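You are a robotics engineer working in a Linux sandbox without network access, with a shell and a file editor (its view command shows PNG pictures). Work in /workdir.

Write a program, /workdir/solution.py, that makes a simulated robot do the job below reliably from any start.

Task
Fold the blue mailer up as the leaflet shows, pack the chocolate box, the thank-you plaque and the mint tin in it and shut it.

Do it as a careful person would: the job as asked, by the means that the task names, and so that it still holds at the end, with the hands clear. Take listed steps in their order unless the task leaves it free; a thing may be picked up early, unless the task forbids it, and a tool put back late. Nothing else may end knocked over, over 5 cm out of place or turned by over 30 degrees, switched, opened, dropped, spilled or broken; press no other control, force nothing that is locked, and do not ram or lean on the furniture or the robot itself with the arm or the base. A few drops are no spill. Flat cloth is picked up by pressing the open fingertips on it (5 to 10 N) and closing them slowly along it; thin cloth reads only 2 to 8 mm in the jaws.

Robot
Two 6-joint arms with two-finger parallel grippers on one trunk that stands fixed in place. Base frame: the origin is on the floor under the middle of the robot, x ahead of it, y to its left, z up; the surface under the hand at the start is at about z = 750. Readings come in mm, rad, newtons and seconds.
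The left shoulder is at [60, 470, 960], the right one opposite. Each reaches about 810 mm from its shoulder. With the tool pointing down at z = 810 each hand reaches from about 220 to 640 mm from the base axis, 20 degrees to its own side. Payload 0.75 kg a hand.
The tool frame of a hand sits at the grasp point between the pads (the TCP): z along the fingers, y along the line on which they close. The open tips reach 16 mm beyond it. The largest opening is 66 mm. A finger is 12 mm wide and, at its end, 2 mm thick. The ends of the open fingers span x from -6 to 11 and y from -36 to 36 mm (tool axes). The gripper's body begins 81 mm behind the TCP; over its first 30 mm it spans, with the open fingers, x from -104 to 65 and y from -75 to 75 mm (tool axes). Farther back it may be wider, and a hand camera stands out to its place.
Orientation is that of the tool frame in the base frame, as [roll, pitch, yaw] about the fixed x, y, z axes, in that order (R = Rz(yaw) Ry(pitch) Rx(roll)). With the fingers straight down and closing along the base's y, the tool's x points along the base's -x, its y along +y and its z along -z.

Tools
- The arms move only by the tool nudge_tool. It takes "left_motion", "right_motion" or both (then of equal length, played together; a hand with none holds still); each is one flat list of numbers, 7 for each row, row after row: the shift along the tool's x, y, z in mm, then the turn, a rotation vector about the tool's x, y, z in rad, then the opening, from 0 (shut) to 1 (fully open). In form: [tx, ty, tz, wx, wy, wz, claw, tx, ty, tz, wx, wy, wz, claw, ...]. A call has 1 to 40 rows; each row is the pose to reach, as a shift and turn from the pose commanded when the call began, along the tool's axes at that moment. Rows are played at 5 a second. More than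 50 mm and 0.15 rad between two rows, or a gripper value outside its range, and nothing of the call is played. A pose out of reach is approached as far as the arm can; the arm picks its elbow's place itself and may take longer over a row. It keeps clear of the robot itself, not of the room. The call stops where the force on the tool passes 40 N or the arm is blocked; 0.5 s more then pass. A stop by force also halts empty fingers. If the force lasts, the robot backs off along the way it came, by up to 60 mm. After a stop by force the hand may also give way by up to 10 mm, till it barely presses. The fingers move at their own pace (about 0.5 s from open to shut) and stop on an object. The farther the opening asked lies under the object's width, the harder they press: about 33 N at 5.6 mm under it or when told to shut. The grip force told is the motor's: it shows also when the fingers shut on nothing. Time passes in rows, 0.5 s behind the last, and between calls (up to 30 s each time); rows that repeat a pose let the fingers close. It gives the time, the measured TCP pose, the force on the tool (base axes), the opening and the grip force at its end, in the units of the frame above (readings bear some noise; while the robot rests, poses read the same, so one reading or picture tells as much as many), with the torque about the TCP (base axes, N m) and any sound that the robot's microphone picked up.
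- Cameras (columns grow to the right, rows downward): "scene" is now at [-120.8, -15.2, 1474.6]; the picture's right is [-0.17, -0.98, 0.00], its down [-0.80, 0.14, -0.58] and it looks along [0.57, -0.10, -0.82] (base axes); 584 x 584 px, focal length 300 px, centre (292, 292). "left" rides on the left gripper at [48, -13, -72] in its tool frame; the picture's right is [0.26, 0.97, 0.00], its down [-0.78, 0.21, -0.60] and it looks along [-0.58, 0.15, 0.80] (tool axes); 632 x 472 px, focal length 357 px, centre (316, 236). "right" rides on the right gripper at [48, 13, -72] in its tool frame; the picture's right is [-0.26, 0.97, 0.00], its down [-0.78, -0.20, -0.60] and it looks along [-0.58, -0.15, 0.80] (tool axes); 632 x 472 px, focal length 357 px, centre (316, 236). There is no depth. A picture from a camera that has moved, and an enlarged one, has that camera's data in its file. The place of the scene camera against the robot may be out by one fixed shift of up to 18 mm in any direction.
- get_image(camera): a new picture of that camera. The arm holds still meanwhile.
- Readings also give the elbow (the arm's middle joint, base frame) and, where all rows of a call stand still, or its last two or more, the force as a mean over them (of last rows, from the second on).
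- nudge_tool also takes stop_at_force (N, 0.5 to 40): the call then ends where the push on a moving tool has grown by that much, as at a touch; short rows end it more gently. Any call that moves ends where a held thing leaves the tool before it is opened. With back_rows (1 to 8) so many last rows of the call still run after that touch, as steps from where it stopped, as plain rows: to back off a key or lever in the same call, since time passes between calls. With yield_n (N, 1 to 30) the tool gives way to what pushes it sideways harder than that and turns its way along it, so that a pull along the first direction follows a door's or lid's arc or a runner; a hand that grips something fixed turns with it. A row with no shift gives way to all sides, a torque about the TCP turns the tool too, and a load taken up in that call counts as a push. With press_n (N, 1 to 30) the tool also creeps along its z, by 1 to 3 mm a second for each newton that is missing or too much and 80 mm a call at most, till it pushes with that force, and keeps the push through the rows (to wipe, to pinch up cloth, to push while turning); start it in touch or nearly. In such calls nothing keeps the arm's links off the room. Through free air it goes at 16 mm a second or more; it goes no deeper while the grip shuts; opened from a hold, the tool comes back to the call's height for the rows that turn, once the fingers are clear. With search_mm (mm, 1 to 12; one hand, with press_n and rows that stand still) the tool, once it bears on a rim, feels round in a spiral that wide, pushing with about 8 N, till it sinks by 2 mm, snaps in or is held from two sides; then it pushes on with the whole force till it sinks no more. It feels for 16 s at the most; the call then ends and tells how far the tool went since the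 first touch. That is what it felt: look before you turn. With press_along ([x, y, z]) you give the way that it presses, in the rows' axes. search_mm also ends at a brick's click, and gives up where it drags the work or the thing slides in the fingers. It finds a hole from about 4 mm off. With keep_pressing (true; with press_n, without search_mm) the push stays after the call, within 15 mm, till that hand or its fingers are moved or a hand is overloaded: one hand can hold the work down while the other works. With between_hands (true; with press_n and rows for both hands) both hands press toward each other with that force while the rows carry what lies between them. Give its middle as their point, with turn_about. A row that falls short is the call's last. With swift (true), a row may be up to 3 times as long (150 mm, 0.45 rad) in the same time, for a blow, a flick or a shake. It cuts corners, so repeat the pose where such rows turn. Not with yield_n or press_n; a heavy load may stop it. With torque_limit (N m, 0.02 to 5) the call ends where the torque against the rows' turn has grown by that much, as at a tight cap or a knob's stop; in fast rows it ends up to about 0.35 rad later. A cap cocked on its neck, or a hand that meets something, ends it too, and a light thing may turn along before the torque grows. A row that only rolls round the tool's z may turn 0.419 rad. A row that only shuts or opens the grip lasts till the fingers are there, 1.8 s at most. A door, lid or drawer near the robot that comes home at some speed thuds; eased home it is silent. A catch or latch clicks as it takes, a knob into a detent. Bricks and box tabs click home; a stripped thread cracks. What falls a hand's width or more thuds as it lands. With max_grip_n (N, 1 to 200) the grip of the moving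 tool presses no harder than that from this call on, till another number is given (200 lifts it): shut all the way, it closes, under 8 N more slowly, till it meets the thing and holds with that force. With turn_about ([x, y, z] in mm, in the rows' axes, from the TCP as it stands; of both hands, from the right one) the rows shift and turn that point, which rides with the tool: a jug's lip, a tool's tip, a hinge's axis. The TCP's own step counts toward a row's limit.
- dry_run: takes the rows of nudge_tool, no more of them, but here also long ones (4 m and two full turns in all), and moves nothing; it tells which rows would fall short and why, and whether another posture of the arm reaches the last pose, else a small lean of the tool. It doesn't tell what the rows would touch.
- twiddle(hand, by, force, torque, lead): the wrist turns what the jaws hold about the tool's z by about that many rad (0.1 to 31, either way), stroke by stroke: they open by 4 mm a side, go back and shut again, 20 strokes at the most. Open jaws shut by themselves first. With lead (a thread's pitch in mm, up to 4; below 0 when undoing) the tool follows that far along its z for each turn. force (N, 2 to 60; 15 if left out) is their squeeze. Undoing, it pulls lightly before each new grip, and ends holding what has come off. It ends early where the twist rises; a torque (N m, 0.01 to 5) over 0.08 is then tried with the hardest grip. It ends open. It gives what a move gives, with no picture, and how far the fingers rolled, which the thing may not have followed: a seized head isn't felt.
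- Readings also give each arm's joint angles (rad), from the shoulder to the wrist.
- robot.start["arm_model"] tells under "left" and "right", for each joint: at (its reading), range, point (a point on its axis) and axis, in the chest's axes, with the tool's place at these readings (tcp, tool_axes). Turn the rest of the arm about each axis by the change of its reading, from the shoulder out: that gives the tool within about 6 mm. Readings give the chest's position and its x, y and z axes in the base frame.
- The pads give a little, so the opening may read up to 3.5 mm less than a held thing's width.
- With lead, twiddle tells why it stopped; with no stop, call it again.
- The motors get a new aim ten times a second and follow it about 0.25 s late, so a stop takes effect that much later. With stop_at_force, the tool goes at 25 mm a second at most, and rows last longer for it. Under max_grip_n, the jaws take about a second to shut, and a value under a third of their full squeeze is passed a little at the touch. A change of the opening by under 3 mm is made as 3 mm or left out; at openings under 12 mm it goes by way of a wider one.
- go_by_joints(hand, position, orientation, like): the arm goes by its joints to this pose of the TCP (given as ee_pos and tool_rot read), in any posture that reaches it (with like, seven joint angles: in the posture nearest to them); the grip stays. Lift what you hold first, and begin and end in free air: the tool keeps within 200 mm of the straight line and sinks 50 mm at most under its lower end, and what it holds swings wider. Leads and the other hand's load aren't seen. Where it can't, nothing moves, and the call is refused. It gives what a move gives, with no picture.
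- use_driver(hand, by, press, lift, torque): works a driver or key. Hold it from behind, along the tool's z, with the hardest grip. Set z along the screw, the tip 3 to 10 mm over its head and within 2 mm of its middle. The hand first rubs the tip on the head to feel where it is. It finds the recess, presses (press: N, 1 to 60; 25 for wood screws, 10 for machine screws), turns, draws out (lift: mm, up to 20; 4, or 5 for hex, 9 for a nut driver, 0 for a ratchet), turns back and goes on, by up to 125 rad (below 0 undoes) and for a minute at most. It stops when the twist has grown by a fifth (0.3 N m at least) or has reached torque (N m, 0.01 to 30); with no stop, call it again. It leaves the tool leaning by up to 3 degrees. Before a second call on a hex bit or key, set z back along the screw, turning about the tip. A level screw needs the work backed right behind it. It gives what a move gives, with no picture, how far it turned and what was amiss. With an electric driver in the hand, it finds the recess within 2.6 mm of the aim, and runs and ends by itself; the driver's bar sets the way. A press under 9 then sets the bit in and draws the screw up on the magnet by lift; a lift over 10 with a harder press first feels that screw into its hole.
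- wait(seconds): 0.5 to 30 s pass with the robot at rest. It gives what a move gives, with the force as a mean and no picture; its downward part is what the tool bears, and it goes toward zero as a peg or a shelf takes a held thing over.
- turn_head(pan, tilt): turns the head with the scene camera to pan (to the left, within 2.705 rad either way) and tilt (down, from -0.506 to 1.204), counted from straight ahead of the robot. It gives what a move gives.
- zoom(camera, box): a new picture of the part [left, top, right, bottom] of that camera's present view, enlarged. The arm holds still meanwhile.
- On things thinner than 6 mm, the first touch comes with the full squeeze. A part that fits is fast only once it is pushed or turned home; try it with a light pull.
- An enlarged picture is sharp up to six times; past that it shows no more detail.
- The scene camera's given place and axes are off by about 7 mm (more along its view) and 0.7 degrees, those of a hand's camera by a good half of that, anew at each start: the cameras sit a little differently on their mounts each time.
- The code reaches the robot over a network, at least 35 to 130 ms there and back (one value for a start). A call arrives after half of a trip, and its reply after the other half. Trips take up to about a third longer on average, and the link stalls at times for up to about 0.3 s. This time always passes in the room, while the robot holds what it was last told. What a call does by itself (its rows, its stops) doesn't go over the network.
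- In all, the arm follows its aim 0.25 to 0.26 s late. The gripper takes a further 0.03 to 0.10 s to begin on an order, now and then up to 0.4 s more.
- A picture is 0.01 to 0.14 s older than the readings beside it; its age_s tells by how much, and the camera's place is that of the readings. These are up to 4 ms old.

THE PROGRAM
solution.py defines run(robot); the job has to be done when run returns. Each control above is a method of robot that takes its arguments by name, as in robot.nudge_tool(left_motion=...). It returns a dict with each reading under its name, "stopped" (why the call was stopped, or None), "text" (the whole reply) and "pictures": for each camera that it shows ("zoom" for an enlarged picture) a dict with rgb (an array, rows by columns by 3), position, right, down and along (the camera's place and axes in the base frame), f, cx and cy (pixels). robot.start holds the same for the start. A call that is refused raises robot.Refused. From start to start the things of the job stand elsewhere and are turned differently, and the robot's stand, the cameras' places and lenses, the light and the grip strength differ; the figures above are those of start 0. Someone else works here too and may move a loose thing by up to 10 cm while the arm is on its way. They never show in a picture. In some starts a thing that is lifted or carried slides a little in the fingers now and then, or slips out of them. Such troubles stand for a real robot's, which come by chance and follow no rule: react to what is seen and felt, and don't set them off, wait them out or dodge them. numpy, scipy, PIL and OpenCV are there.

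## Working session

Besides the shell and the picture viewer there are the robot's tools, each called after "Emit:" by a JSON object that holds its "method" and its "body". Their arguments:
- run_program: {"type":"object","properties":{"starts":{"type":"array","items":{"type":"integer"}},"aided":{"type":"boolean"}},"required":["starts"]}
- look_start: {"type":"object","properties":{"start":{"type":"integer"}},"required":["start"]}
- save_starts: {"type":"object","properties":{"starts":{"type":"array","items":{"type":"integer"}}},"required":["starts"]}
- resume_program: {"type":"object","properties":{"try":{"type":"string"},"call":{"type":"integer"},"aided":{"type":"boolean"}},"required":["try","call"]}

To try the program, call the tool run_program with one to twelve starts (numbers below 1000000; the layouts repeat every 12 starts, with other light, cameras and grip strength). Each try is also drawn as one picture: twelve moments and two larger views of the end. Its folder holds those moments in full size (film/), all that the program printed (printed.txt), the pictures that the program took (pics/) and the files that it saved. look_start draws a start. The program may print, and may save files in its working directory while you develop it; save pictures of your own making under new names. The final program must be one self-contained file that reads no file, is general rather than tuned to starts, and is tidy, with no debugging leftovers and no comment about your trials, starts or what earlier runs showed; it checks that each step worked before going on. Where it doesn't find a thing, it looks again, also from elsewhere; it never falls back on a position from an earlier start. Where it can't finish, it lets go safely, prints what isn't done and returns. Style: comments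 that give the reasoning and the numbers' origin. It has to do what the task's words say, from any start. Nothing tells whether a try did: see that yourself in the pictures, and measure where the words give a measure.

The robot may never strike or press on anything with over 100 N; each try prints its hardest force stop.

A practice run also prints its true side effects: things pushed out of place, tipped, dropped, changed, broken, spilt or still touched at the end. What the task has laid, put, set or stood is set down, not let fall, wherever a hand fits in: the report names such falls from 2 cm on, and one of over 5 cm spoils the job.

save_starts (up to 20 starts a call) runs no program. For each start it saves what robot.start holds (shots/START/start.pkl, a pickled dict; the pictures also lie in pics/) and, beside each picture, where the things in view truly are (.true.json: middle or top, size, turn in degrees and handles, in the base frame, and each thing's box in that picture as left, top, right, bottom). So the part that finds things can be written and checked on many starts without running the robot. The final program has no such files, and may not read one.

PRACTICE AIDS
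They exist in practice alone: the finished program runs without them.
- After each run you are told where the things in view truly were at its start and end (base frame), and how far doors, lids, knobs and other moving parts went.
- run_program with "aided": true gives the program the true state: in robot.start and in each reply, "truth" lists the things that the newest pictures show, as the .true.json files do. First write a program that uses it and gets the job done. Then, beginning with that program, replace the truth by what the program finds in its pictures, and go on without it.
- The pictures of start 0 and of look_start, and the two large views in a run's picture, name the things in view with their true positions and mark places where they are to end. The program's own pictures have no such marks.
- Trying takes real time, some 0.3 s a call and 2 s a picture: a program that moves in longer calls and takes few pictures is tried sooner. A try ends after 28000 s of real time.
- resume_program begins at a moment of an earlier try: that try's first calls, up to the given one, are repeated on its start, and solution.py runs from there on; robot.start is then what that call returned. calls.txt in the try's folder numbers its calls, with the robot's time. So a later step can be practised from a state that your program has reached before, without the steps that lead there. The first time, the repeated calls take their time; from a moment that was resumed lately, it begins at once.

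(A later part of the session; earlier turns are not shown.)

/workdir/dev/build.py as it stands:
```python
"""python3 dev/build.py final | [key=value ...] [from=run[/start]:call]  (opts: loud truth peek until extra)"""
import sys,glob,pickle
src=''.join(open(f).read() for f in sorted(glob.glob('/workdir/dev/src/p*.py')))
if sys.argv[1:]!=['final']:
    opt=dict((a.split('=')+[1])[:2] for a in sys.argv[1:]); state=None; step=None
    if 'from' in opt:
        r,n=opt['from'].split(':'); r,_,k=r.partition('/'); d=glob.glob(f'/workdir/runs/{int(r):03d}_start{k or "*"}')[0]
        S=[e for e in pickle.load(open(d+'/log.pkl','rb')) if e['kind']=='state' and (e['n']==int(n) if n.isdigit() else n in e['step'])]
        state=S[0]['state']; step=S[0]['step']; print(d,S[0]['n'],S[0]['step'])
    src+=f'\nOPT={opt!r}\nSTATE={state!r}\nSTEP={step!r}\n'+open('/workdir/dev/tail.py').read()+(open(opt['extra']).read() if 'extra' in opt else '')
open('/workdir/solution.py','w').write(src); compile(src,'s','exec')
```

```bash
cd /workdir && ls dev dev/src && cat dev/src/p4.py
```

```text
dev:
L.py
base0.py
build.py
cal2.pkl
col.py
dry.py
dry2.py
ed.py
forces.py
geom.py
jerr.py
kin.py
lib.py
lidopt.py
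lidsim.py
mk.py
mont.py
mot0.py
mot1.py
recal.py
rect.py
resurvey.py
resurvey2.py
sag.py
src
src_073
src_075
src_081
src_097
src_103
src_109
tail.py
tips.py
vis0.py
wingsim.py
work.pkl
x_find.py
x_miss.py
x_nogrip.py
x_pry.py
x_split.py
x_tip.py
x_wing.py

dev/src:
p1.py
p2.py
p3.py
p4.py


# ---------------------------------------------------------------------------------- looking

HEAD_TILT = 0.93     # rad; takes in the whole table


def apart(first, second):
    """The distance and the turn between two poses on the table."""
    return np.hypot(first[0] - second[0], first[1] - second[1]), abs(wrap(first[2] - second[2]))


class Lookout:
    """Takes the pictures and keeps what they tell of the mailer."""

    def __init__(self, rig):
        self.rig, self.pan, self.whole = rig, None, None
        self.gains = {camera: white_balance(View(picture)) for camera, picture in rig.reply['pictures'].items()}
        self.pose, self.angles = np.array([330.0, 0, 0]), dict.fromkeys(PANELS, 0.0)

    def face(self, pan):
        if pan != self.pan:
            self.rig.call('turn_head', pan=pan, tilt=HEAD_TILT)
            self.pan, self.whole = pan, self.picture('scene')

    def picture(self, camera, box=None):
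        if box is None:
            picture = self.rig.call('get_image', camera=camera)['pictures'][camera]
        else:
            picture = self.rig.call('zoom', camera=camera, box=box)['pictures']['zoom']
        view, arms = View(picture, self.gains[camera]), {arm.hand: arm for arm in self.rig.arms}
        if camera == 'scene':
            view.eye, view.axes = self.rig.calibration.camera(camera, view)
        elif camera in self.rig.calibration.mounts:
            view.eye, view.axes = self.rig.calibration.camera(camera, view, arms.pop(camera).joints())
        else:
            return view
        for arm in arms.values():
            view.cover(arm.balls())
        return view

    def close_up(self, points, margin):
        """An enlarged scene picture of the points and margin mm round them."""
        pixels, full = self.whole.project(points), len(self.whole.blue)
        size = min(np.ptp(pixels, axis=0).max() + 2 * margin * self.whole.pixels_per_mm(points.mean(0)), full)
        corner = np.clip((pixels.min(0) + pixels.max(0) - size) / 2, 0, full - size)
        return self.picture('scene', np.r_[corner, corner + size].tolist())

    def survey(self, *outcomes):
        """Measures the mailer and makes its frame the rig's; gives the picture.

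        Each outcome names folds that may have changed and the angles that they would have then.
        """
        guesses = [{**self.angles, **outcome} for outcome in (*outcomes, {})]
        changed = {name for outcome in outcomes for name in outcome if 'top' not in name}
        # Once folded, the lid and its flap shift whenever something touches them.
        loose = {name: limits for name, limits, fold in (('lid', (-75, 95), 'back wall'), ('tuck flap', (35, 103), 'tuck flap'))
                 if self.angles[fold] > 25}
        changed.update(loose)

        def doubts(guess, puzzled):
            """An inner wall may be hidden, so it stays near its guess. If nothing fits, the lid's parts may be anywhere."""
            ends = {name: [g[name] for g in ([guess] if 'inner' in name else guesses)]
                    for name in changed if name != 'base' or guess[name]}
            ranges = {name: np.clip((min(angles) - 15, max(angles) + 20), *loose.get(name, (-90, 103)))
                      for name, angles in ends.items()}
            if puzzled and loose:
                ranges.update(dict.fromkeys(carried('lid'), (-21, 103)), **loose)
            return {name: ranges[name] for name in PANELS if name in ranges}

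        puzzled = False
        for pan, margin in ((0, 35), (0, 35), (0, 250), (0, 35), (0.3, 400), (0, 35), (-0.3, 400), (0, 35)):
            self.face(pan)
            corners = np.concatenate([PANELS[name].outline @ rot.T[:2] + origin for guess in guesses
                                      for name, (rot, origin) in panel_frames(self.pose, guess).items()])
            sighting = Sighting(self.close_up(corners, margin), self.pose)
            # A fold that is guessed wrong misleads the wide search, so the old pose is tried as well.
            _, pose, angles = max((sighting.measure(self.pose, guess, doubts(guess, puzzled), within)
                                   for guess in guesses for within in (0, 125 + margin)), key=lambda fit: fit[0])
            if min(sighting.agreement(pose, angles, 2.5 if self.rig.calibration.values.any() else 10)) > 0.65:
                framed, self.pose = margin < 100 and apart(pose, self.pose)[0] < 35, pose
                if framed:
                    self.angles, self.rig.frame = angles, placed(pose)
                    return sighting.view
            else:
                puzzled = True
        raise Trouble('the mailer cannot be made out')

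    def measure_lid(self, arm):
        """The angles of the lid and its tuck flap, from a hand that looks along their creases."""
        sighting = Sighting(self.picture(arm.hand), self.pose)
        flaps = (50, 65, 90) if self.angles['tuck flap'] > 25 else (0, 20)
        angles = max(({**self.angles, 'lid': lid, 'tuck flap': flap} for lid in range(90, -76, -3) for flap in flaps),
                     key=partial(sighting.score, self.pose))
        for name, doubt in (('tuck flap', 15), ('lid', 3), ('tuck flap', 3)):
            angles[name] = sighting.scan(self.pose, angles, name, angles[name] - doubt, angles[name] + doubt)
        self.angles = angles

    def outlines(self, name, near=None, arm=None):
        """Looks for a thing: from the arm that is over it, close up with the head turned three ways, and from each hand."""
        if arm:
            view = self.picture(arm.hand)
            yield view, thing_outline(view, name)
        for pan in (0, 0.3, -0.3):
            self.face(pan)
            if near is None:
                view = self.close_up(grid([230, 650], [-560, 560], [TABLE]), 0)
                outline = thing_outline(view, name)
                if outline is None:
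                    continue
                near = view.on_level(outline.mean(0, keepdims=True), TABLE + 15)[0]
            view, near = self.close_up(placed(near)[1][None], 170), None
            yield view, thing_outline(view, name)
        for view in map(self.picture, HANDS):
            yield view, thing_outline(view, name)

    def find(self, name, near=None, arm=None):
        """The pose of a thing that lies flat on the table."""
        for view, outline in self.outlines(name, near, arm):
            if outline is not None:
                pose, misfit = fit_thing(view, name, outline)
                if misfit < 4:
                    return pose
        raise Trouble(f'the {name} is not to be seen lying flat on the table')

    def in_mailer(self, name):
        rot, origin = placed(self.pose)
        for view, outline in self.outlines(name, self.pose):
            if outline is not None:
                u, v, _ = (view.on_level(outline.mean(0, keepdims=True), TABLE + 40)[0] - origin) @ rot
                return abs(u) < HALF_DEPTH + 10 and abs(v) < HALF_WIDTH
        return False


# ---------------------------------------------------------------------------------- the job

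HOME = (393, -20, 0)     # here both arms reach every fold, and the front wall is clear of the deck
MIDDLE = (378, 0, 0)     # here both arms reach the middle of the finished box from above
WORLD = (0, 0, 0)
GRASP = tool(0, 0, 180)  # the hand on a thing, in the thing's frame
NEAR_WALL = 505          # the room's walls stand 635 mm to either side, and the gripper's body juts out 108
TRIES = 6
HOLD_OFF = 62            # with the holding hand this far off the middle, an inner wall swings past its camera

# Hand camera poses for the calibration: the TCP's x, y to the hand's own side and height over the
# table; the tool's azimuth, tilt and roll. They turn every joint widely and all look at the blank.
VIEWPOINTS = ((460, 220, 110, 120, 60, -120), (490, 200, 120, 80, 60, -90), (320, 170, 190, 30, 50, -120),
              (310, 30, 180, 30, 50, 150), (440, 130, 100, 100, 20, -60), (490, 80, 140, 100, 0, -90),
              (340, 0, 170, 40, 0, 30), (390, 230, 150, 140, 60, 90), (380, 200, 110, 120, 60, 120),
              (350, 200, 100, 70, 40, 30))

Step = namedtuple('Step', 'name done do check', defaults=[None])


def arc(hinge, outward, angle, radius, push=0, lift=0, under=MID, **rest):
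    """A goal on the underside of a panel that is turned up by angle from outward, radius from its crease.

    push is the force toward the crease, lift the one that turns the panel on.
    """
    cos, sin = np.cos(np.radians(angle)), np.sin(np.radians(angle))
    along, normal = cos * np.array(outward) + sin * UP, cos * UP - sin * np.array(outward)
    return Goal(np.r_[hinge, MID] + radius * along - under * normal, force=lift * normal - push * along, **rest)


def crease_force(angle, radius):
    """What it takes to fold a 190 mm crease: 0.26 N m a radian at first, under half of that once it yields."""
    return 260 * np.radians(min(angle, 0.45 * angle + 6)) / radius


class Job:
    def __init__(self, robot):
        self.rig = Rig(robot)
        self.left, self.right = self.rig.arms
        self.lookout = Lookout(self.rig)
        self.holder = None       # the arm that holds the mailer down
        self.calibrated, self.places, self.clicked, self.packed = False, {}, [], []

    # -- the order of work

    def steps(self):
        """The leaflet's steps. Creased card springs back by about 70 degrees, so each fold is bent far over."""
        left, right = self.left, self.right

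        def past(name, angle):
            return lambda: self.lookout.angles[name] > angle

        def look(*outcomes):
            return partial(self.lookout.survey, *outcomes)

        def ears(arm):
            return [Step(f'fold in the {name}', past(name, 70), partial(self.fold_ear, arm, end), look({name: 97}))
                    for end, name in ((-1, f'{arm.hand} front ear'), (1, f'{arm.hand} back ear'))]

        def side(arm):
            outer, top, inner = (f'{arm.hand} {part}' for part in ('outer wall', 'wall top', 'inner wall'))
            lifted, sprung, unrolled, rolled = ({outer: a, top: b, inner: c} for a, b, c in
                                                ((0, 5, 20), (45, 48, 20), (50, 46, 65), (90, 90, 90)))
            return [Step(f'raise the {arm.hand} side', past(outer, 22), partial(self.raise_side, arm), look(sprung, lifted)),
                    Step(f'roll in the {arm.hand} side', lambda: past(outer, 80)() and arm in self.clicked,
                         partial(self.roll_side, arm, rolled, sprung, unrolled), look(rolled, sprung, unrolled))]

        def wing(arm):
            name = f'{arm.hand} wing'
            return Step(f'fold in the {name}', past(name, 82), partial(self.fold_wing, arm),
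                        partial(self.inspect_lid, {name: 97}) if arm is right else look({name: 97}))

        # Bent far over, a wall presses its ears back against the flat side walls.
        return [
            Step('calibrate', lambda: self.calibrated, self.calibrate),
            Step('find the things', lambda: self.places, self.find_things),
            *[Step(f'move the {name} out of the way', partial(self.out_of_the_way, name), partial(self.clear, name),
                   self.find_things) for name in THINGS],
            Step('lift the right wing', self.wing_lifted, self.lift_wing, look({'right wing': 18})),
            Step('stand up the back wall', past('back wall', 75), self.fold_back_wall,
                 look({'base': 0, 'back wall': 89, 'lid': -46, 'left back ear': -45, 'right back ear': -45, 'right wing': 10},
                      {'base': 10, 'back wall': 0, 'lid': 0, 'left back ear': 0, 'right back ear': 0})),
            Step('stand up the front wall', past('front wall', 75), self.fold_front_wall,
                 look({'front wall': 90, 'left front ear': -29, 'right front ear': -29})),
            *ears(left), *ears(right), *side(right), *side(left),
            Step('fold in the tuck flap', past('tuck flap', 45), self.fold_tuck, look({'tuck flap': 61})),
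            wing(left), wing(right),
            Step('open the lid wide', lambda: self.lid_opening() > 127, self.open_lid, partial(self.inspect_lid, {'lid': -50})),
            *[Step(f'pack the {name}', partial(self.packed.count, name), partial(self.pack, name),
                   partial(self.check_packed, name)) for name in THINGS],
            Step('lower the lid', lambda: self.lid_opening() < 102, self.lower_lid, partial(self.inspect_lid, {'lid': 5})),
            Step('shut the lid', lambda: self.lid_opening() < 7, self.shut_lid,
                 partial(self.inspect_lid, {'lid': 91, 'tuck flap': 88}, {'lid': 50, 'tuck flap': 50}, {'lid': 5, 'tuck flap': 55}))]

    def run(self):
        """Works through the steps; gives the names of those that are not done."""
        steps = self.steps()
        while steps and self.insist(steps[0]):
            steps.pop(0)
        for tidy in (self.let_go, *(partial(self.park, arm) for arm in self.rig.arms)):
            self.attempt('clear the hands', tidy)
        return [step.name for step in steps]

    def insist(self, step):
        for _ in range(TRIES):
            if step.done():
                break
            self.attempt(step.name, step.do)
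            if step.check and not self.attempt(step.name, step.check):     # a hand may be in the way
                self.attempt(step.name, self.park_both)
                self.attempt(step.name, step.check)
        return step.done()

    def attempt(self, name, action):
        """Tells whether the action went through. If it did not, the hands have backed off."""
        try:
            action()
            return True
        except (Trouble, ValueError) as trouble:     # the latter from a fit that has nothing to go on
            print(f'{name}: {trouble}')
            for arm in sorted(self.rig.arms, key=lambda arm: arm is self.holder):
                with suppress(Trouble):
                    arm.back_off()
            self.holder = None
            return False
        finally:
            for arm in self.rig.arms:
                if arm is not self.holder:
                    arm.free()

    def wing_lifted(self):
        return max(self.lookout.angles[name] for name in ('right wing', 'back wall', 'base')) > 9

    def lid_opening(self):
        return 180 - self.lookout.angles['back wall'] - self.lookout.angles['lid']

    # -- postures

    def park(self, arm):
        """Lifts a hand to where it hides nothing from the scene camera."""
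        frame, self.rig.frame, arm.finger = self.rig.frame, placed(WORLD), 0
< truncated lines 327-657 >
...ear(at(58, 81, 68, 0, (2, 13), 3), at(58, 80, 66, 0, (2, 15), 2), at(58, 78, 64, 0, (1, 15), 2))
        self.rig.wait(5)
        arm.go(at(62, 90, 66, 0, (0, 1), 3), at(110, 102, 62, rows=4), at(170, 102, 55, rows=3), at(215, 102, 52, rows=3))

    def roll_side(self, arm, *outcomes):
        """Rolls the inner wall down between the fingers, over the ears. A push on the top squares the roll."""
        at, outer = partial(self.over_side, arm), f'{arm.hand} outer wall'
        self.hold_down(self.other(arm), -arm.side * HOLD_OFF)
        if turn_between(arm.aim()[1], at(215, 102, 52).rot) > 0.3:
            self.aside(arm, at(215, 102, 52).rot, 0)
        arm.finger, self.rig.heard = -arm.side, ''
        if self.lookout.angles[outer] < 80:
            arm.go(at(215, 102, 52), at(165, 100, 52, 53), at(100, 98, 52, 53, (1, 0), 4), at(66, 96, 50, None, (2, 1), 3),
                   at(52, 80, 30, None, (2, 2.5), 4), at(50, 62, 17, None, (1.5, 2.5), 3),
                   at(56, 44, 8, None, (1.5, 2.5), 3), at(70, 29, 3, None, (1, 2), 3), at(69, 16, 0, 32, (0, 1), 3))
        else:     # rolled already, but the tabs stand beside their slots
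            arm.go(at(130, 110, 0, 40), at(72, 100, 0, 40), at(72, 25, 0, 40))
        self.pinch_side(arm)
        self.lookout.survey(*outcomes)
        if self.lookout.angles[outer] > 80:
            arm.go(at(170, 110, 60), at(60, 105, 68), at(60, 92, 68))
            arm.bear(*[at(60, 81, 68, 0, (0, down), 4) for down in (8, 12, 16)])
            arm.go(at(60, 100, 68, rows=3), at(170, 110, 60), at(215, 110, 52))
            if 'click' in self.rig.heard:
                self.clicked.append(arm)

    def pinch_side(self, arm):
        """Works the tabs into the slots. A hard pinch jams them on the base; under a light one they slide along."""
        at = partial(self.over_side, arm)
        arm.finger = arm.side
        arm.go(at(100, 22, 0, 18, (0, -2), 4))
        for _ in range(5):
            arm.go(at(100, 26, 0, 0, (0, -2), 5), at(100, 26, 0, 0, (0, -2), 3), grip=6)
            arm.go(at(100, 17, 0, 0, (0, 3), 5), at(100, 17, 0, 0, (0, 3), 5))
            if 'click' in self.rig.heard:
                break
        arm.finger = 0
        tip = arm.aim()[0]
        arm.go(Goal(tip, opening=33, rows=3), Goal(tip + 85 * UP), grip=FULL_GRIP)
        arm.finger = -arm.side
        arm.go(at(170, 110, 40), at(215, 110, 52))

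    def view_lid(self, arm):
        """The scene camera sees the lid's angle poorly, and half open like shut, so a hand looks from the side.

        Gives the lid's axes and the middle of its crease, in the mailer's frame.
        """
        lookout = self.lookout
        self.aside(arm, tool(-90 * arm.side, 67), JAWS, flip=True)
        u = 30 if self.lid_opening() > 60 else -20     # keeps the flap in the gap between the fingers
        arm.go(Goal([u, 225 * arm.side, 115], tool(-90 * arm.side, 50)))
        lookout.measure_lid(arm)
        rot, origin = panel_frames(WORLD, lookout.angles)['lid']
        return rot, origin + rot @ [LID_CREASE, 0, 0] - TABLE * UP

    def lead_tuck(self, jaws, bent, rest, push=0):
        """Pinches the tuck flap from the side, bends it and the lid, holds them, and lets them back to rest.

        bent and rest are the lid's opening (None leaves it) and the flap's angle; push is a force toward the crease.
        """
        arm, crease = self.left, self.view_lid(self.left)[1]
        start = self.lid_opening(), max(0, self.lookout.angles['tuck flap'])
        bent, rest = ((opening or start[0], flap) for opening, flap in (bent, rest))

        def at(state, v, opening, rows=None, force=0):
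            lid = ry(state[0] - 180)
            tip = crease + lid @ ([TUCK_CREASE - LID_CREASE, v, 0] + ry(-state[1]) @ [40, 0, 0])
            return Goal(tip, lid @ ry(-state[1]) @ tool(-90, 90, -90), opening, rows, -force * lid[:, 0])

        arm.swing(*at(start, 200, jaws)[:3], flip=True)
        arm.go(at(start, 110, jaws))
        arm.learn(0.5)
        arm.go(at(start, 66, jaws), at(start, 66, 0, 5))
        arm.go(*[at(state, 66, 0, 3, force) for *state, force in np.linspace((*start, 0), (*bent, push), 8)[1:]])
        self.rig.wait(4)
        arm.go(*[at(state, 66, 0, 3, force) for *state, force in np.linspace((*bent, push), (*rest, 0), 4)[1:]],
               at(rest, 66, 33, 3), at(rest, 190, 33))

    def fold_tuck(self):
        self.hold_down(self.right, -HOLD_OFF)
        self.lead_tuck(JAWS, (None, 112), (None, 64))     # the crease's limit is 114

    def fold_wing(self, arm):
        """Like an ear, with the lid for the wall.

        The finger pushes far out on the wing and near the lid's crease, or the lid would give way instead.
        """
        s = arm.side
        self.hold_down(self.other(arm), -s * 10, crosswise=True)
        lid, crease = self.view_lid(arm)

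        def at(inside, v, opening, rows=None, force=(0, 0)):
            return Goal(crease + lid @ [42, s * v, inside], lid @ tool(-90 * s, 90, -90 * s), opening, rows,
                        lid @ [0, -s * force[1], force[0]])

        arm.finger = -s
        arm.swing(*at(-22, 205, 0)[:3], flip=True)
        arm.go(at(-22, 175, 0))
        arm.learn(0.7)
        arm.go(at(-22, 137, 0), at(0, 137, 0, 3, (1, 0)), *[at(inside, v, opening, 2, force) for inside, v, opening, force in (
            (16, 137, 0, (1, 0)), (31, 132, 10, (1, 0.5)), (43, 122, 30, (1, 1)), (49, 107, 56, (0.5, 1.5)),
            (42, 90, 64, (0, 2.3)), (33, 74, 56, (0, 2.5)), (22, 62, 40, (0, 2)), (14, 58, 26, (0, 1)))])
        arm.go(at(4, 58, 4.6, 3))
        self.rig.wait(3)
        arm.go(at(30, 58, 53, 3), at(50, 70, JAWS, 2), at(56, 90, JAWS, 2), at(56, 190, JAWS), at(56, 230, JAWS))

    def open_lid(self):
        """Bends the lid back till its flaps are out of the way of the hand that packs."""
        self.hold_down(self.right, -10, crosswise=True)
        self.lead_tuck(40, (178, 64), (140, 64))

    # -- the things

    def pick_up(self, name, pose, grasp=GRASP):
        """Grips a thing by its long sides and lifts it a little. Gives the arm and the fingertips' height on it."""
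        arm = self.left if pose[1] > 0 else self.right
        arm.finger = 0
        for _ in range(TRIES):     # it may be moved while the hand is on its way
            if abs(pose[1]) > NEAR_WALL and grasp is GRASP:
                raise Trouble(f'the {name} lies too near the wall for an upright hand')
            # Of the two ways round, this one keeps the last joint off its limit, here and on to the box.
            easiest = np.degrees(np.arctan2(*(pose[:2] - shoulder(arm.hand)[:2])[::-1])) - 105 * arm.side
            pose = np.array([*pose[:2], easiest + wrap(pose[2] - easiest, 180)])
            self.rig.frame = placed(pose)
            arm.swing(grasp @ [40, 0, -130], grasp, JAWS)
            arm.go(Goal(grasp @ [40, 0, -80]))     # here the hand's camera sees all of it, between the fingers
            aimed, pose = pose, self.lookout.find(name, pose, arm)
            pose[2] = aimed[2] + wrap(pose[2] - aimed[2], 180)
            if max(apart(pose, aimed)) < 10:
                break
        self.rig.frame = placed(pose)
        arm.go(Goal([0, 0, 45], grasp), Goal([0, 0, 28]))
        arm.learn()
        arm.go(Goal([0, 0, 10.5], rows=3))     # just deep enough to feel a thing that is 16 mm high
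        if arm.miss()[2] > 3:
            raise Trouble(f'a finger has landed on the {name}')
        arm.go(Goal([0, 0, 4], rows=2), Goal([0, 0, 4], opening=0, rows=6), grip=25)
        if not -5 < arm.width() - THINGS[name][1] < 4:
            raise Trouble(f'the {name} is not in the fingers')
        arm.laden, height = True, 4 + arm.miss()[2]
        arm.go(Goal([0, 0, 30], rows=3))
        return arm, height

    @staticmethod
    def set_down(arm, name, spot):
        """Lowers the fingertips to the spot and opens them just enough."""
        arm.go(Goal(spot + 14 * UP))
        arm.learn()
        arm.go(Goal(spot, rows=3, force=-2 * UP))
        arm.laden, arm.way_back = False, []
        arm.go(Goal(spot + UP, opening=THINGS[name][1] + 7, rows=3), Goal([*spot[:2], 100]), grip=FULL_GRIP)

    def clear(self, name):
        """Moves a thing to a free place at the table's side. Near the wall the hand leans away from it."""
        if not self.places:
            self.find_things()
        pose = self.places.pop(name)
        grasp = GRASP if abs(pose[1]) < NEAR_WALL - 10 else tool(0, -30, 180)
        arm, height = self.pick_up(name, pose, grasp)
        y = 475 * arm.side
        x = min(range(300, 521, 10), key=lambda x: abs(x - self.rig.frame[1][0]) + 20 * sum(
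            max(0, 115 - np.hypot(x - other[0], y - other[1])) for other in self.places.values()))
        self.rig.frame = placed((x, y, -90 * arm.side))
        arm.go(Goal([0, 0, 30], grasp))
        self.set_down(arm, name, height * UP)

    def find_things(self):
        self.places = {}
        self.park_both()
        self.places = {name: self.lookout.find(name) for name in THINGS if name not in self.packed}

    def out_of_the_way(self, name):
        """Folding sweeps the hands low over 390 mm to either side of the mailer."""
        return name in self.places and abs(self.places[name][1] - HOME[1]) > 390 + THINGS[name][0] / 2

    def pack(self, name):
        """Stacks a thing in the middle of the box, where neither the tuck flap nor the wings come."""
        self.bring_home(MIDDLE)
        self.find_things()
        if abs(self.places[name][1]) > NEAR_WALL - 10:
            self.clear(name)
            self.find_things()
        arm, height = self.pick_up(name, self.places[name])
        s, floor = arm.side, CARD + sum(THINGS[other][2] for other in self.packed)
        # It travels low as far as it can, so that a slip is no fall.
        self.rig.frame = placed(self.lookout.pose)
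        arm.go(Goal([-25, s * 200, 30], rz(-90 * s) @ GRASP))
        self.lookout.survey()
        arm.go(Goal([-25, s * 185, 30], rz(-90 * s) @ GRASP), Goal([-25, s * 180, 103]), Goal([-25, s * 20, 103]), Goal([2, 0, 96]))
        self.set_down(arm, name, np.array([2, 0, floor + height]))
        arm.go(Goal([-25, s * 20, 105], opening=33), Goal([-25, s * 200, 110]))

    def check_packed(self, name):
        self.park_both()
        self.lookout.survey()
        if self.lookout.in_mailer(name):
            self.packed.append(name)

    # -- shutting

    def lower_lid(self):
        """Bends the lid forward so that it rests about upright.

        A push would tip the light box over, but the bent flap turns the lid with hardly any force.
        """
        self.bring_home(MIDDLE)
        self.lead_tuck(40, (46, 94), (84, 64), 2.5)

    @staticmethod
    def astride(u, z, lean, opening, push=0, down=0, tilt=25, rows=6):
        """A goal for the right hand over the lid; lean raises its front finger."""
        return Goal([u, 30, z], ry(lean) @ tool(90, tilt), opening, rows, (push, 0, -down))

    def reach_over(self, goal, finger):
        """Brings a finger of the right hand in from the side."""
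        arm = self.right
        self.aside(arm, goal.rot, goal.opening)
        arm.finger = finger
        arm.swing([goal.tip[0], -170, goal.tip[2]], goal.rot, goal.opening)
        arm.go(goal)
        arm.learn(0.7)

    def shut_lid(self):
        """Tucks the lid in, and holds it down till its creases have set."""
        arm = self.right
        if self.lid_opening() < 20:     # tucked in, but ajar
            self.reach_over(self.astride(-10, 135, 8, 62, rows=None), -1)
        elif self.lid_opening() < 60:     # the flap has missed, and the lid rests too low for another try
            return self.raise_lid()
        else:
            self.bring_home(MIDDLE)
            self.tuck_lid()
        arm.go(self.astride(-18, 80, 8, 62, 0, 7))
        self.rig.wait(10)
        # Straight up first, so that a lid which springs open does not take the box along.
        tip = arm.aim()[0]
        arm.go(Goal([*tip[:2], 110], rows=4), Goal([*tip[:2], 210]), Goal([0, -200, 190]))

    def raise_lid(self):
        """Bends the lid upright again. A finger on the front corner, ahead of the wing, keeps the box from tipping."""
        arm = self.right

        def at(v, z, down=0, rows=None):
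            return self.over_side(arm, v, z, 68, 0, (0, down), rows)._replace(tip=[-50, -v, z])

        self.aside(arm, at(170, 110).rot, 0)
        arm.finger = -arm.side
        arm.go(at(170, 110), at(115, 95))
        arm.learn(0.7)
        arm.go(at(84, 92), at(84, 80, 6, 4))
        self.lead_tuck(JAWS, (122, 64), (84, 64))
        arm.go(at(84, 94, rows=3), at(170, 110))

    def tuck_lid(self):
        """The rear finger brings the lid down while the front one curls the tuck flap in behind the front wall.

        That would push the box away, so the left hand stands behind it.
        """
        left, right, astride = self.left, self.right, self.astride

        def backstop(u, v, force=0, rows=None, z=40):
            return Goal([u, v, z], tool(max(-114, -111 - self.lookout.pose[2]), 67), 0, rows, (-force, 0, 0))

        if left.q[4] > 0:
            self.aside(left, tool(-90, 67), 0, flip=True)
        left.finger = 0
        left.swing(*backstop(80, 170, z=60)[:3], flip=True)
        self.reach_over(astride(68, 226, 0, 10, tilt=45, rows=None), 1)
        right.go(astride(18, 203, -4, 33, 0, 0.6, 40), astride(-22, 180, 4, 59, -0.3, 1, 30))
        left.go(backstop(80, 130), backstop(72, 24))
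        left.learn()
        left.go(backstop(60, 24, 0, 3))
        # The flap's edge clears the front wall only if it is bent by over 108 degrees while the lid is still
        # 36 degrees open. This way was fitted to a spring model of both creases, to do that in spite of 7 mm of error.
        way = ((-58, 152, 5, 61, -0.6, 1.8), (-45, 128, -5, 63, 2, 2.4), (-31, 117, -20, 51, 4.4, 3.7),
               (-37, 99, -22, 39, 3.5, 5.9), (-48, 97, -8, 40, 1.7, 4.9))
        right.grip = 15
        self.rig.move({right: [astride(*place) for place in way],
                       left: [backstop(60, 24, force, 6) for force in (0, 0.7, 3.4, 3.1, 0.9)]})
        right.grip = FULL_GRIP
        right.finger = -1     # the front finger lets the flap go, or the lid's corner would wedge in the jaws
        self.rig.move({right: [astride(-5, 97, 2, 58, 0, 3, rows=4), astride(-12, 82, 8, 62, 0, 5, rows=4)],
                       left: [backstop(60, 24, 0, 3)]})
        left.go(backstop(73, 40), backstop(85, 170), backstop(85, 190, z=110))
        left.free()

    def inspect_lid(self, *outcomes):
        self.rig.wait(4)     # a lid that will not stay has moved by now
        self.lookout.survey(*outcomes)
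        self.view_lid(self.right if self.holder is self.left else self.left)


def run(robot):
    undone = Job(robot).run()
    print(f'Not done: {", ".join(undone)}.' if undone else 'The mailer is folded, packed and shut.')
```

```bash
cd /workdir && sed -n 322,660p dev/src/p4.py | head -c 29000
```

```text
            raise Trouble('the mailer was moved meanwhile')

    def let_go(self):
        """Takes the holding hand out of the mailer."""
        arm, self.holder = self.holder, None
        if arm:
            tip = arm.aim()[0]
            arm.go(Goal(tip + 4 * UP, rows=2), Goal(tip + 10 * UP), Goal(tip + 16 * UP, opening=20, rows=2),
                   Goal([tip[0] - 8, tip[1], 60]), Goal([-25, tip[1], 100]), Goal([-30, 200 * arm.side, 130]))
            arm.free()

    @staticmethod
    def press_down(arm, spot, force, rot=None, opening=0):
        arm.go(Goal([*spot, 19], rot, opening))
        arm.learn(0.5)
        arm.bear(Goal([*spot, CARD], rows=3, force=-0.6 * force * UP),
                 *[Goal([*spot, CARD], rows=1, force=-share * force * UP) for share in (0.75, 0.88, 1)])

    # -- getting ready

    def calibrate(self):
        for arm in self.rig.arms:
            arm.hop(arm.q)
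            self.park(arm)
        calibration, lookout = self.rig.calibration, self.lookout
        scene = lookout.survey()
        calibration.blank_at(lookout.pose)
        calibration.add('scene', scene)
        calibration.solve()
        lookout.survey()
        for arm in self.rig.arms:
            if arm.hand in calibration.mounts:
                continue
            pose, s, shots, self.rig.frame = lookout.pose, arm.side, [], placed(WORLD)
            for x, y, z, azimuth, tilt, roll in VIEWPOINTS:
                rot = tool(-s * azimuth, tilt, -s * roll)
                arm.swing([x, s * y, z] + rot @ FINGERTIP, rot, JAWS)
                shots.append((lookout.picture(arm.hand), arm.joints()))
            self.park(arm)
            lookout.survey()
            if max(apart(pose, lookout.pose)) > 1.5:
                raise Trouble('the blank was moved meanwhile')
            for view, q in shots:
                calibration.add(arm.hand, view, q)
        if min(calibration.solve().values()) < 0.45:
            self.rig.calibration = Calibration()
            raise Trouble('the pictures do not agree with each other')
        lookout.pose, self.calibrated = calibration.poses[-1], True

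    def bring_home(self, home=HOME):
        """Brings the mailer to where the arms reach it, and leaves it measured."""
        self.let_go()
        for _ in range(TRIES):
            self.lookout.survey()
            pose, angles = self.lookout.pose, self.lookout.angles
            distance, turn = apart(pose, home)
            # The flat blank takes the longest reaches; later there is more slack, most for a turn to the left.
            if angles['back wall'] < 20:
                near = distance < 7 and turn < 3
            elif home == HOME:
                near = distance < 14 and pose[0] > HOME[0] - 8 and -4 < pose[2] < 9
            elif len(self.packed) < len(THINGS):
                near = distance < 14 and turn < 8
            else:
                near = distance < 23 and -5 < pose[2] < 13
            if near:
                return
            goal = (*home[:2], pose[2] - np.clip(pose[2], -40, 40))
            way = np.linspace(pose, goal, int(distance / 8 + turn / 3) + 3)
            if angles['front wall'] > 70:
                self.tow(way)
            else:
                self.drag(way, (85, 120) if pose[0] < 330 and angles['back wall'] < 10 else (0, 130))
        raise Trouble('the mailer does not follow the fingers')

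    def drag(self, way, spot):
        """Slides the blank along a way of poses under two fingertips, which grip card better than the table does."""
        def at(arm, pose, z, force=0, rows=None):
            rot, origin = placed(pose)
            tip = origin + rot @ [spot[0], spot[1] * arm.side, z - TABLE]
            return Goal(tip, tool(-50 * arm.side, 12), 0, rows, -force * UP)

        arms, self.rig.frame = self.rig.arms, placed(WORLD)
        for arm in arms:
            arm.finger = 0
            arm.swing(*at(arm, way[0], 90)[:3])
            arm.go(at(arm, way[0], 17))
            arm.learn()
        self.rig.move({arm: [at(arm, way[0], 3, 4, 3)] for arm in arms})
        landed = {arm: arm.miss() for arm in arms}
        self.rig.move({arm: [at(arm, pose, 3, 4, 1) for pose in way] for arm in arms})
        # The soft arms lag; their readings tell by how much.
        ends = {arm: at(arm, way[-1], 3).tip + (landed[arm] - arm.miss()) * [1, 1, 0] for arm in arms}
        self.rig.move({arm: [Goal(end, rows=4, force=-4 * UP), Goal(end, rows=2), Goal(end + 37 * UP, rows=2),
                             Goal([380, 200 * arm.side, 130])] for arm, end in ends.items()})

    def tow(self, way):
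        """Slides the box along a way of poses by its front wall. The hand leans away from a lowered lid."""
        arm = self.left if way[0][1] > HOME[1] + 30 else self.right
        grip = ry(self.lookout.angles['front wall']) @ [-58, 25 * arm.side, 0] + [-HALF_DEPTH, 0, MID]
        rot = tool(-90 * arm.side, 0 if self.lid_opening() > 102 else 50)
        self.aside(arm, rot, 36)
        arm.go(Goal([grip[0], 150 * arm.side, 115]), Goal(grip + 40 * UP))
        arm.learn()
        arm.go(Goal(grip, rows=3), Goal(grip, opening=0, rows=4))
        self.rig.frame = placed(way[-1])
        arm.go(Goal(grip, rot, rows=len(way)), Goal(grip, rows=3))
        arm.learn(1)
        arm.go(Goal(grip, rows=3), Goal(grip, opening=36, rows=3), Goal(grip + 45 * UP),
               Goal([grip[0], 150 * arm.side, 115]), Goal([-20, 200 * arm.side, 130]))

    # -- folding

    @staticmethod
    def pry(arm, hinge, outward, length, top, push, lift=lambda angle: 1, rot=lambda angle: None):
        """Lifts a panel that lies flat to the angle top: a fingertip pushes on its cut edge and takes it up by friction."""
        beside = np.r_[hinge, 0] + (length + 6) * np.array(outward)
        arm.go(Goal(beside + 40 * UP, rot(0), JAWS), Goal(beside + 14 * UP, rows=2))
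        arm.learn()
        # It is pressed well down on the table, so that it meets the edge low and does not ride over it.
        arm.go(Goal(beside, rows=3, force=-4 * UP), arc(hinge, outward, 0, length, push + 0.5, -4, 0.4, rows=4))
        arm.go(*[arc(hinge, outward, angle, length, push, lift(angle), 0.4, rot=rot(angle), rows=3)
                 for angle in (3, 6, 9, 12, 16, *range(20, top + 1, 5))])

    def lift_wing(self):
        """The right wing is the handle by which lid and back wall are lifted."""
        left, right, hinge, outward = self.left, self.right, (188, -WING_CREASE), (0, -1, 0)
        length = WING_EDGE - WING_CREASE
        self.bring_home()
        left.finger, right.finger = 0, -1
        left.swing([175, 60, 50], tool(-40, 36), 0)
        right.swing([188, -160, 50], ry(-4) @ tool(90, 24, 90), JAWS)
        self.press_down(left, (175, 60), 10)
        # Under an edge that stands up a little already, the finger slips in as far as its push takes it.
        top, push = (40, 5.5) if self.lookout.angles['right wing'] < 2 else (30, 4)
        self.pry(right, hinge, outward, length, top, push)
        self.rig.wait(3)
        right.go(arc(hinge, outward, top - 3, length + 16, rows=2), Goal([150, -220, 50]))
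        left.go(Goal([175, 60, 50]), Goal([-10, 110, 60]))

    def fold_back_wall(self):
        """Pinches the right wing, lifts lid and back wall by it, and folds the wall far over."""
        left, right, height, along, out = self.left, self.right, LID_CREASE - HALF_DEPTH, 35, 20

        def root(wall, lid):     # the point on the wing's crease in front of the fingers
            return [HALF_DEPTH, -WING_CREASE, MID] + ry(-wall) @ [height, 0, 0] + ry(-lid) @ [along, 0, 0]

        def on_wing(wall, lid, force=(0, 0, 0), opening=0, rows=2):
            # The wing's bend, and later the hand's turn on it, keep the gripper's body off the table.
            wing = ry(-lid) @ rx(-np.interp(lid, [16, 80], [35, 0]))
            rot = wing @ rz(np.interp(wall, [6, 12, 45, 90], [0, 12, 12, 25])) @ tool(90, 90, 90)
            return Goal(root(wall, lid) + wing @ [0, -out - 12, 0] + 12 * rot[:, 2], rot, opening, rows, force)

        def under_wing(beside, above, rows):
            tip = root(wall, lid) + ry(-lid) @ [0, -beside, -15]
            return Goal([*tip[:2], max(tip[2], MID + above)], on_wing(wall, lid).rot, JAWS, rows)

        def lifting(wall, lid):     # a push toward the crease keeps the base from being levered up
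            return on_wing(wall, lid, ry(-wall) @ [-min(wall / 20, 1.5), 0, crease_force(wall, height + along)])

        if not self.wing_lifted():     # a failed try may have flattened it
            self.lift_wing()
        self.bring_home()
        wall, lid = np.cumsum([self.lookout.angles[name] for name in ('base', 'back wall', 'lid')])[1:].clip(0)
        left.finger, right.finger = 0, -1
        left.swing([-43, 35, 45], tool(-12, 39, 90), 0)
        right.swing(*under_wing(112, 50, None)[:3])
        right.go(under_wing(78, 20, None), under_wing(74, 9, 2))
        right.learn(0.7)
        self.press_down(left, (-43, 35), 18)
        # The finger keeps just off the table: pushed along it at this slant, it would dig in.
        start = max(wall, 12), max(lid, 12)
        right.go(under_wing(72, 2.5, 2), under_wing(28, 2, 5), on_wing(*start, opening=JAWS, rows=5),
                 on_wing(*start, rows=5))
        if right.width() < CARD / 2:
            raise Trouble('the wing is not between the fingers')
        right.go(*[lifting(*state) for state in np.linspace(start, (105, 105), 11)[1:]])
        # The lid is bent back on the way, so that it will lean well clear of the hands that work in the box.
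        right.go(on_wing(120, 100, (-2, 0, -3)), on_wing(135, 92, (-1, 0, -5)))
        right.bear(*[on_wing(wall, lid, -down * UP) for wall, lid, down in
                     ((146, 84, 9), (150, 80, 10), (153, 77, 11), (156, 76, 11.5), (159, 76, 11.5), (161, 76, 11.5))])
        self.rig.wait(10)     # the crease sets while it is held
        right.go(*[on_wing(wall, lid, (-ahead, 0, -down)) for wall, lid, ahead, down in
                   ((148, 76, 0, 5), (135, 73, 0, 2), (120, 66, 0.5, 1), (105, 56, 0.5, 0), (90, 42, 0, 0))])
        tip, rot = right.aim()
        right.go(Goal(tip, opening=40, rows=3), Goal(tip - 80 * rot[:, 2]), Goal([100, -230, 130], opening=JAWS))
        left.go(Goal([-43, 35, 50]), Goal([-50, 120, 70]))

    def fold_front_wall(self):
        left, right, hinge, outward = self.left, self.right, (-HALF_DEPTH, 60), (-1, 0, 0)
        length = -FRONT_EDGE - HALF_DEPTH

        def rot(angle):     # leans away from the holding hand as the wall comes over
            return rx(np.interp(angle, [50, 100], [8, 28])) @ tool(0, 12, -90)

        def behind(angle, share=1.0, rows=1):
            return arc(hinge, outward, angle, 60, 0, share * crease_force(angle, 60), rot=rot(angle), rows=rows,
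                       opening=np.interp(angle, [90, 130], [JAWS, 23]))

        self.bring_home()
        left.finger, right.finger = 0, 1
        left.swing([-10, 110, 45], tool(-75, 38, -90), 0)
        right.swing([-120, -130, 90], rot(0), JAWS)
        left.go(Goal([34, 84, 30]))
        self.press_down(left, (33, 84), 19)
        if self.lookout.angles['front wall'] < 15:
            self.pry(right, hinge, outward, length, 50, 5.5, lambda angle: 1 + crease_force(angle, length), rot)
        right.go(arc(hinge, outward, 48, 90, rows=None), arc(hinge, outward, 10, 84, rows=3), behind(10, 0, 2),
                 *[behind(angle, rows=2 if angle < 50 else 1) for angle in (*range(20, 131, 10), 136, 143, 149, 155)])
        self.rig.wait(10)
        right.go(*[behind(angle, max(0, angle - 88) / 70) for angle in range(140, 59, -10)],
                 Goal([-95, 60, 110], opening=JAWS), Goal([-95, -150, 110]), Goal([-20, -200, 130]))
        left.go(Goal([34, 84, 8], rows=3), Goal([34, 84, 33]), Goal([0, 110, 110]), Goal([-20, 200, 130]))

    def fold_ear(self, arm, end):
        """One finger wraps the ear round onto its wall while the other goes behind the wall; then they pinch."""
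        s, rot = arm.side, tool(-90 * arm.side, 67)

        def at(inside, v, opening=0, rows=None, force=(0, 0), z=27):
            return Goal([end * (HALF_DEPTH - inside), s * v, z], rot, opening, rows, [-end * force[0], -s * force[1], 0])

        self.hold_down(self.other(arm), -s * 10)
        if turn_between(arm.aim()[1], rot) > 0.3:
            self.aside(arm, rot, 0, flip=True)
        arm.finger = -end * s
        arm.go(Goal([arm.aim()[0][0], s * 180, 52], rot, 0), at(-55, 180, z=42), at(-55, 165))
        arm.learn()
        arm.go(at(-54, 122), *[at(inside, v, opening, 2, force) for inside, v, opening, force in (
            (-36, 123, 0, (0.5, 0)), (-18, 129, 0, (1, -0.3)), (0, 131, 0, (1, 0)), (16, 126, 20, (1, 0.5)),
            (24, 112, 46, (0.5, 1.5)), (26, 95, 56, (0, 2)), (24, 80, 56, (0, 2)), (18, 70, 40, (0, 2)), (12, 68, 26, (0, 1)))])
        arm.go(at(4, 68, 4.6, 3))
        self.rig.wait(0.5)
        arm.go(at(30, 70, 53, 3), at(46, 80, JAWS, 2), at(48, 180, JAWS))

    def other(self, arm):
        return self.right if arm is self.left else self.left

    @staticmethod
    def over_side(arm, v, z, tilt, opening=0, force=(0, 0), rows=None):
        """A goal across the middle of a side wall. With opening None the lower finger stays on the wall's outside."""
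        s = arm.side
        if opening is None:
            opening = (100 - v) / np.cos(np.radians(tilt))
        # The turn and the lean keep the gripper's body off the lid and the other hand.
        rot = (rz(s * np.interp(tilt, [20, 60], [0, 12])) @ ry(-np.interp(tilt, [0, 55], [12, 0]))
               @ tool(-90 * s, tilt, -90 * s))
        return Goal([0, s * v, z], rot, opening, rows, [0, -s * force[0], -force[1]])

    def raise_side(self, arm):
        """Pries up the inner wall, stands the whole side up from below, and bends it flat over the ears."""
        s, outward, at = arm.side, (0, arm.side, 0), partial(self.over_side, arm)

        def rot(tilt):
            return tool(-90 * s, tilt, -90 * s)

        def on_inner(outer, slope, opening, length=58, rows=None):
            tip = sum(r * rx(angle)[:, 1] for r, angle in ((HALF_WIDTH, 0), (SIDE_WALL, outer), (length, slope)))
            return Goal(tip * [1, s, 1], rot(90 - slope), opening, rows)

        self.hold_down(self.other(arm), -s * HOLD_OFF)
        angles, hinge = self.lookout.angles, (0, s * (HALF_WIDTH + SIDE_WALL))
        outer, slope = np.cumsum([angles[name] for name in carried(f'{arm.hand} outer wall')])[[0, 2]]
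        self.aside(arm, rot(20), JAWS)
        arm.finger = s
        arm.swing([0, s * 270, 100], rot(20), JAWS)
        if slope < 10:
            self.pry(arm, hinge, outward, INNER_EDGE - abs(hinge[1]), 50, 3.5)     # more would buckle the side
            arm.go(arc(hinge, outward, 46, 92, rows=2))
        elif slope > 32:     # so far bent, it would only give way to a finger; the side is first pulled up by it
            arm.finger = 0
            arm.go(on_inner(outer, slope, 40, 110), on_inner(outer, slope, 40), on_inner(outer, slope, 0, rows=5))
            arm.go(*[on_inner(*state, 0, rows=2) for state in np.linspace((outer, slope), (88, 75), 7)])
            self.rig.wait(5)
            arm.go(on_inner(60, 65, 0), on_inner(30, 55, 0), on_inner(30, 55, 40, rows=3), on_inner(30, 55, 40, 110))
        arm.go(Goal([0, s * 330, 60], rot(30)))
        arm.finger = -s
        arm.go(Goal([0, s * 280, 50], rot(44), 0, 6))
        arm.go(Goal([0, s * 266, 30]), Goal([0, s * 264, 7], rows=2))
        arm.learn(0.5)
        arm.go(Goal([0, s * 240, 6], rows=3), *[
            arc((0, s * HALF_WIDTH), outward, angle, np.interp(angle, [2, 12, 24, 40, 60, 90], [141, 136, 126, 112, 101, 98]),
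                lift=0.8, rot=rot(np.interp(angle, [2, 12, 24, 90], [44, 58, 66, 62])), rows=2 if angle < 30 else 1)
            for angle in (6, 12, 18, 24, 32, 40, 50, 60, 70, 80, 88, 93)])
        arm.go(at(78, 101, 72, 0, (2, 0.5), 2), at(60, 97, 78, 0, (2, 1.5), 3), at(58, 88, 76, 0, (3, 12), 4))
        arm.bear(at(58, 81, 68, 0, (2, 13), 3), at(58, 80, 66, 0, (2, 15), 2), at(58, 78, 64, 0, (1, 15), 2))
        self.rig.wait(5)
        arm.go(at(62, 90, 66, 0, (0, 1), 3), at(110, 102, 62, rows=4), at(170, 102, 55, rows=3), at(215, 102, 52, rows=3))

    def roll_side(self, arm, *outcomes):
        """Rolls the inner wall down between the fingers, over the ears. A push on the top squares the roll."""
        at, outer = partial(self.over_side, arm), f'{arm.hand} outer wall'
        self.hold_down(self.other(arm), -arm.side * HOLD_OFF)
        if turn_between(arm.aim()[1], at(215, 102, 52).rot) > 0.3:
            self.aside(arm, at(215, 102, 52).rot, 0)
        arm.finger, self.rig.heard = -arm.side, ''
        if self.lookout.angles[outer] < 80:
            arm.go(at(215, 102, 52), at(165, 100, 52, 53), at(100, 98, 52, 53, (1, 0), 4), at(66, 96, 50, None, (2, 1), 3),
                   at(52, 80, 30, None, (2, 2.5), 4), at(50, 62, 17, None, (1.5, 2.5), 3),
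                   at(56, 44, 8, None, (1.5, 2.5), 3), at(70, 29, 3, None, (1, 2), 3), at(69, 16, 0, 32, (0, 1), 3))
        else:     # rolled already, but the tabs stand beside their slots
            arm.go(at(130, 110, 0, 40), at(72, 100, 0, 40), at(72, 25, 0, 40))
        self.pinch_side(arm)
        self.lookout.survey(*outcomes)
        if self.lookout.angles[outer] > 80:
            arm.go(at(170, 110, 60), at(60, 105, 68), at(60, 92, 68))
            arm.bear(*[at(60, 81, 68, 0, (0, down), 4) for down in (8, 12, 16)])
            arm.go(at(60, 100, 68, rows=3), at(170, 110, 60), at(215, 110, 52))
            if 'click' in self.rig.heard:
                self.clicked.append(arm)

    def pinch_side(self, arm):
        """Works the tabs into the slots. A hard pinch jams them on the base; under a light one they slide along."""
        at = partial(self.over_side, arm)
        arm.finger = arm.side
        arm.go(at(100, 22, 0, 18, (0, -2), 4))
        for _ in range(5):
            arm.go(at(100, 26, 0, 0, (0, -2), 5), at(100, 26, 0, 0, (0, -2), 3), grip=6)
            arm.go(at(100, 17, 0, 0, (0, 3), 5), at(100, 17, 0, 0, (0, 3), 5))
            if 'click' in self.rig.heard:
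                break
        arm.finger = 0
        tip = arm.aim()[0]
        arm.go(Goal(tip, opening=33, rows=3), Goal(tip + 85 * UP), grip=FULL_GRIP)
        arm.finger = -arm.side
        arm.go(at(170, 110, 40), at(215, 110, 52))

    def view_lid(self, arm):
        """The scene camera sees the lid's angle poorly, and half open like shut, so a hand looks from the side.

        Gives the lid's axes and the middle of its crease, in the mailer's frame.
        """
        lookout = self.lookout
        self.aside(arm, tool(-90 * arm.side, 67), JAWS, flip=True)
        u = 30 if self.lid_opening() > 60 else -20     # keeps the flap in the gap between the fingers
        arm.go(Goal([u, 225 * arm.side, 115], tool(-90 * arm.side, 50)))
        lookout.measure_lid(arm)
        rot, origin = panel_frames(WORLD, lookout.angles)['lid']
        return rot, origin + rot @ [LID_CREASE, 0, 0] - TABLE * UP
```

```bash
cd /workdir && python3 dev/build.py "from=109/57:474"; ls runs | tail -15
```

```text
/workdir/runs/109_start57 474 pack the thank-you plaque
104_start44
105_start44
106_start44
107_start43
108_start43
109_start50
109_start51
109_start52
109_start53
109_start54
109_start55
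109_start56
109_start57
109_start58
109_start59
```

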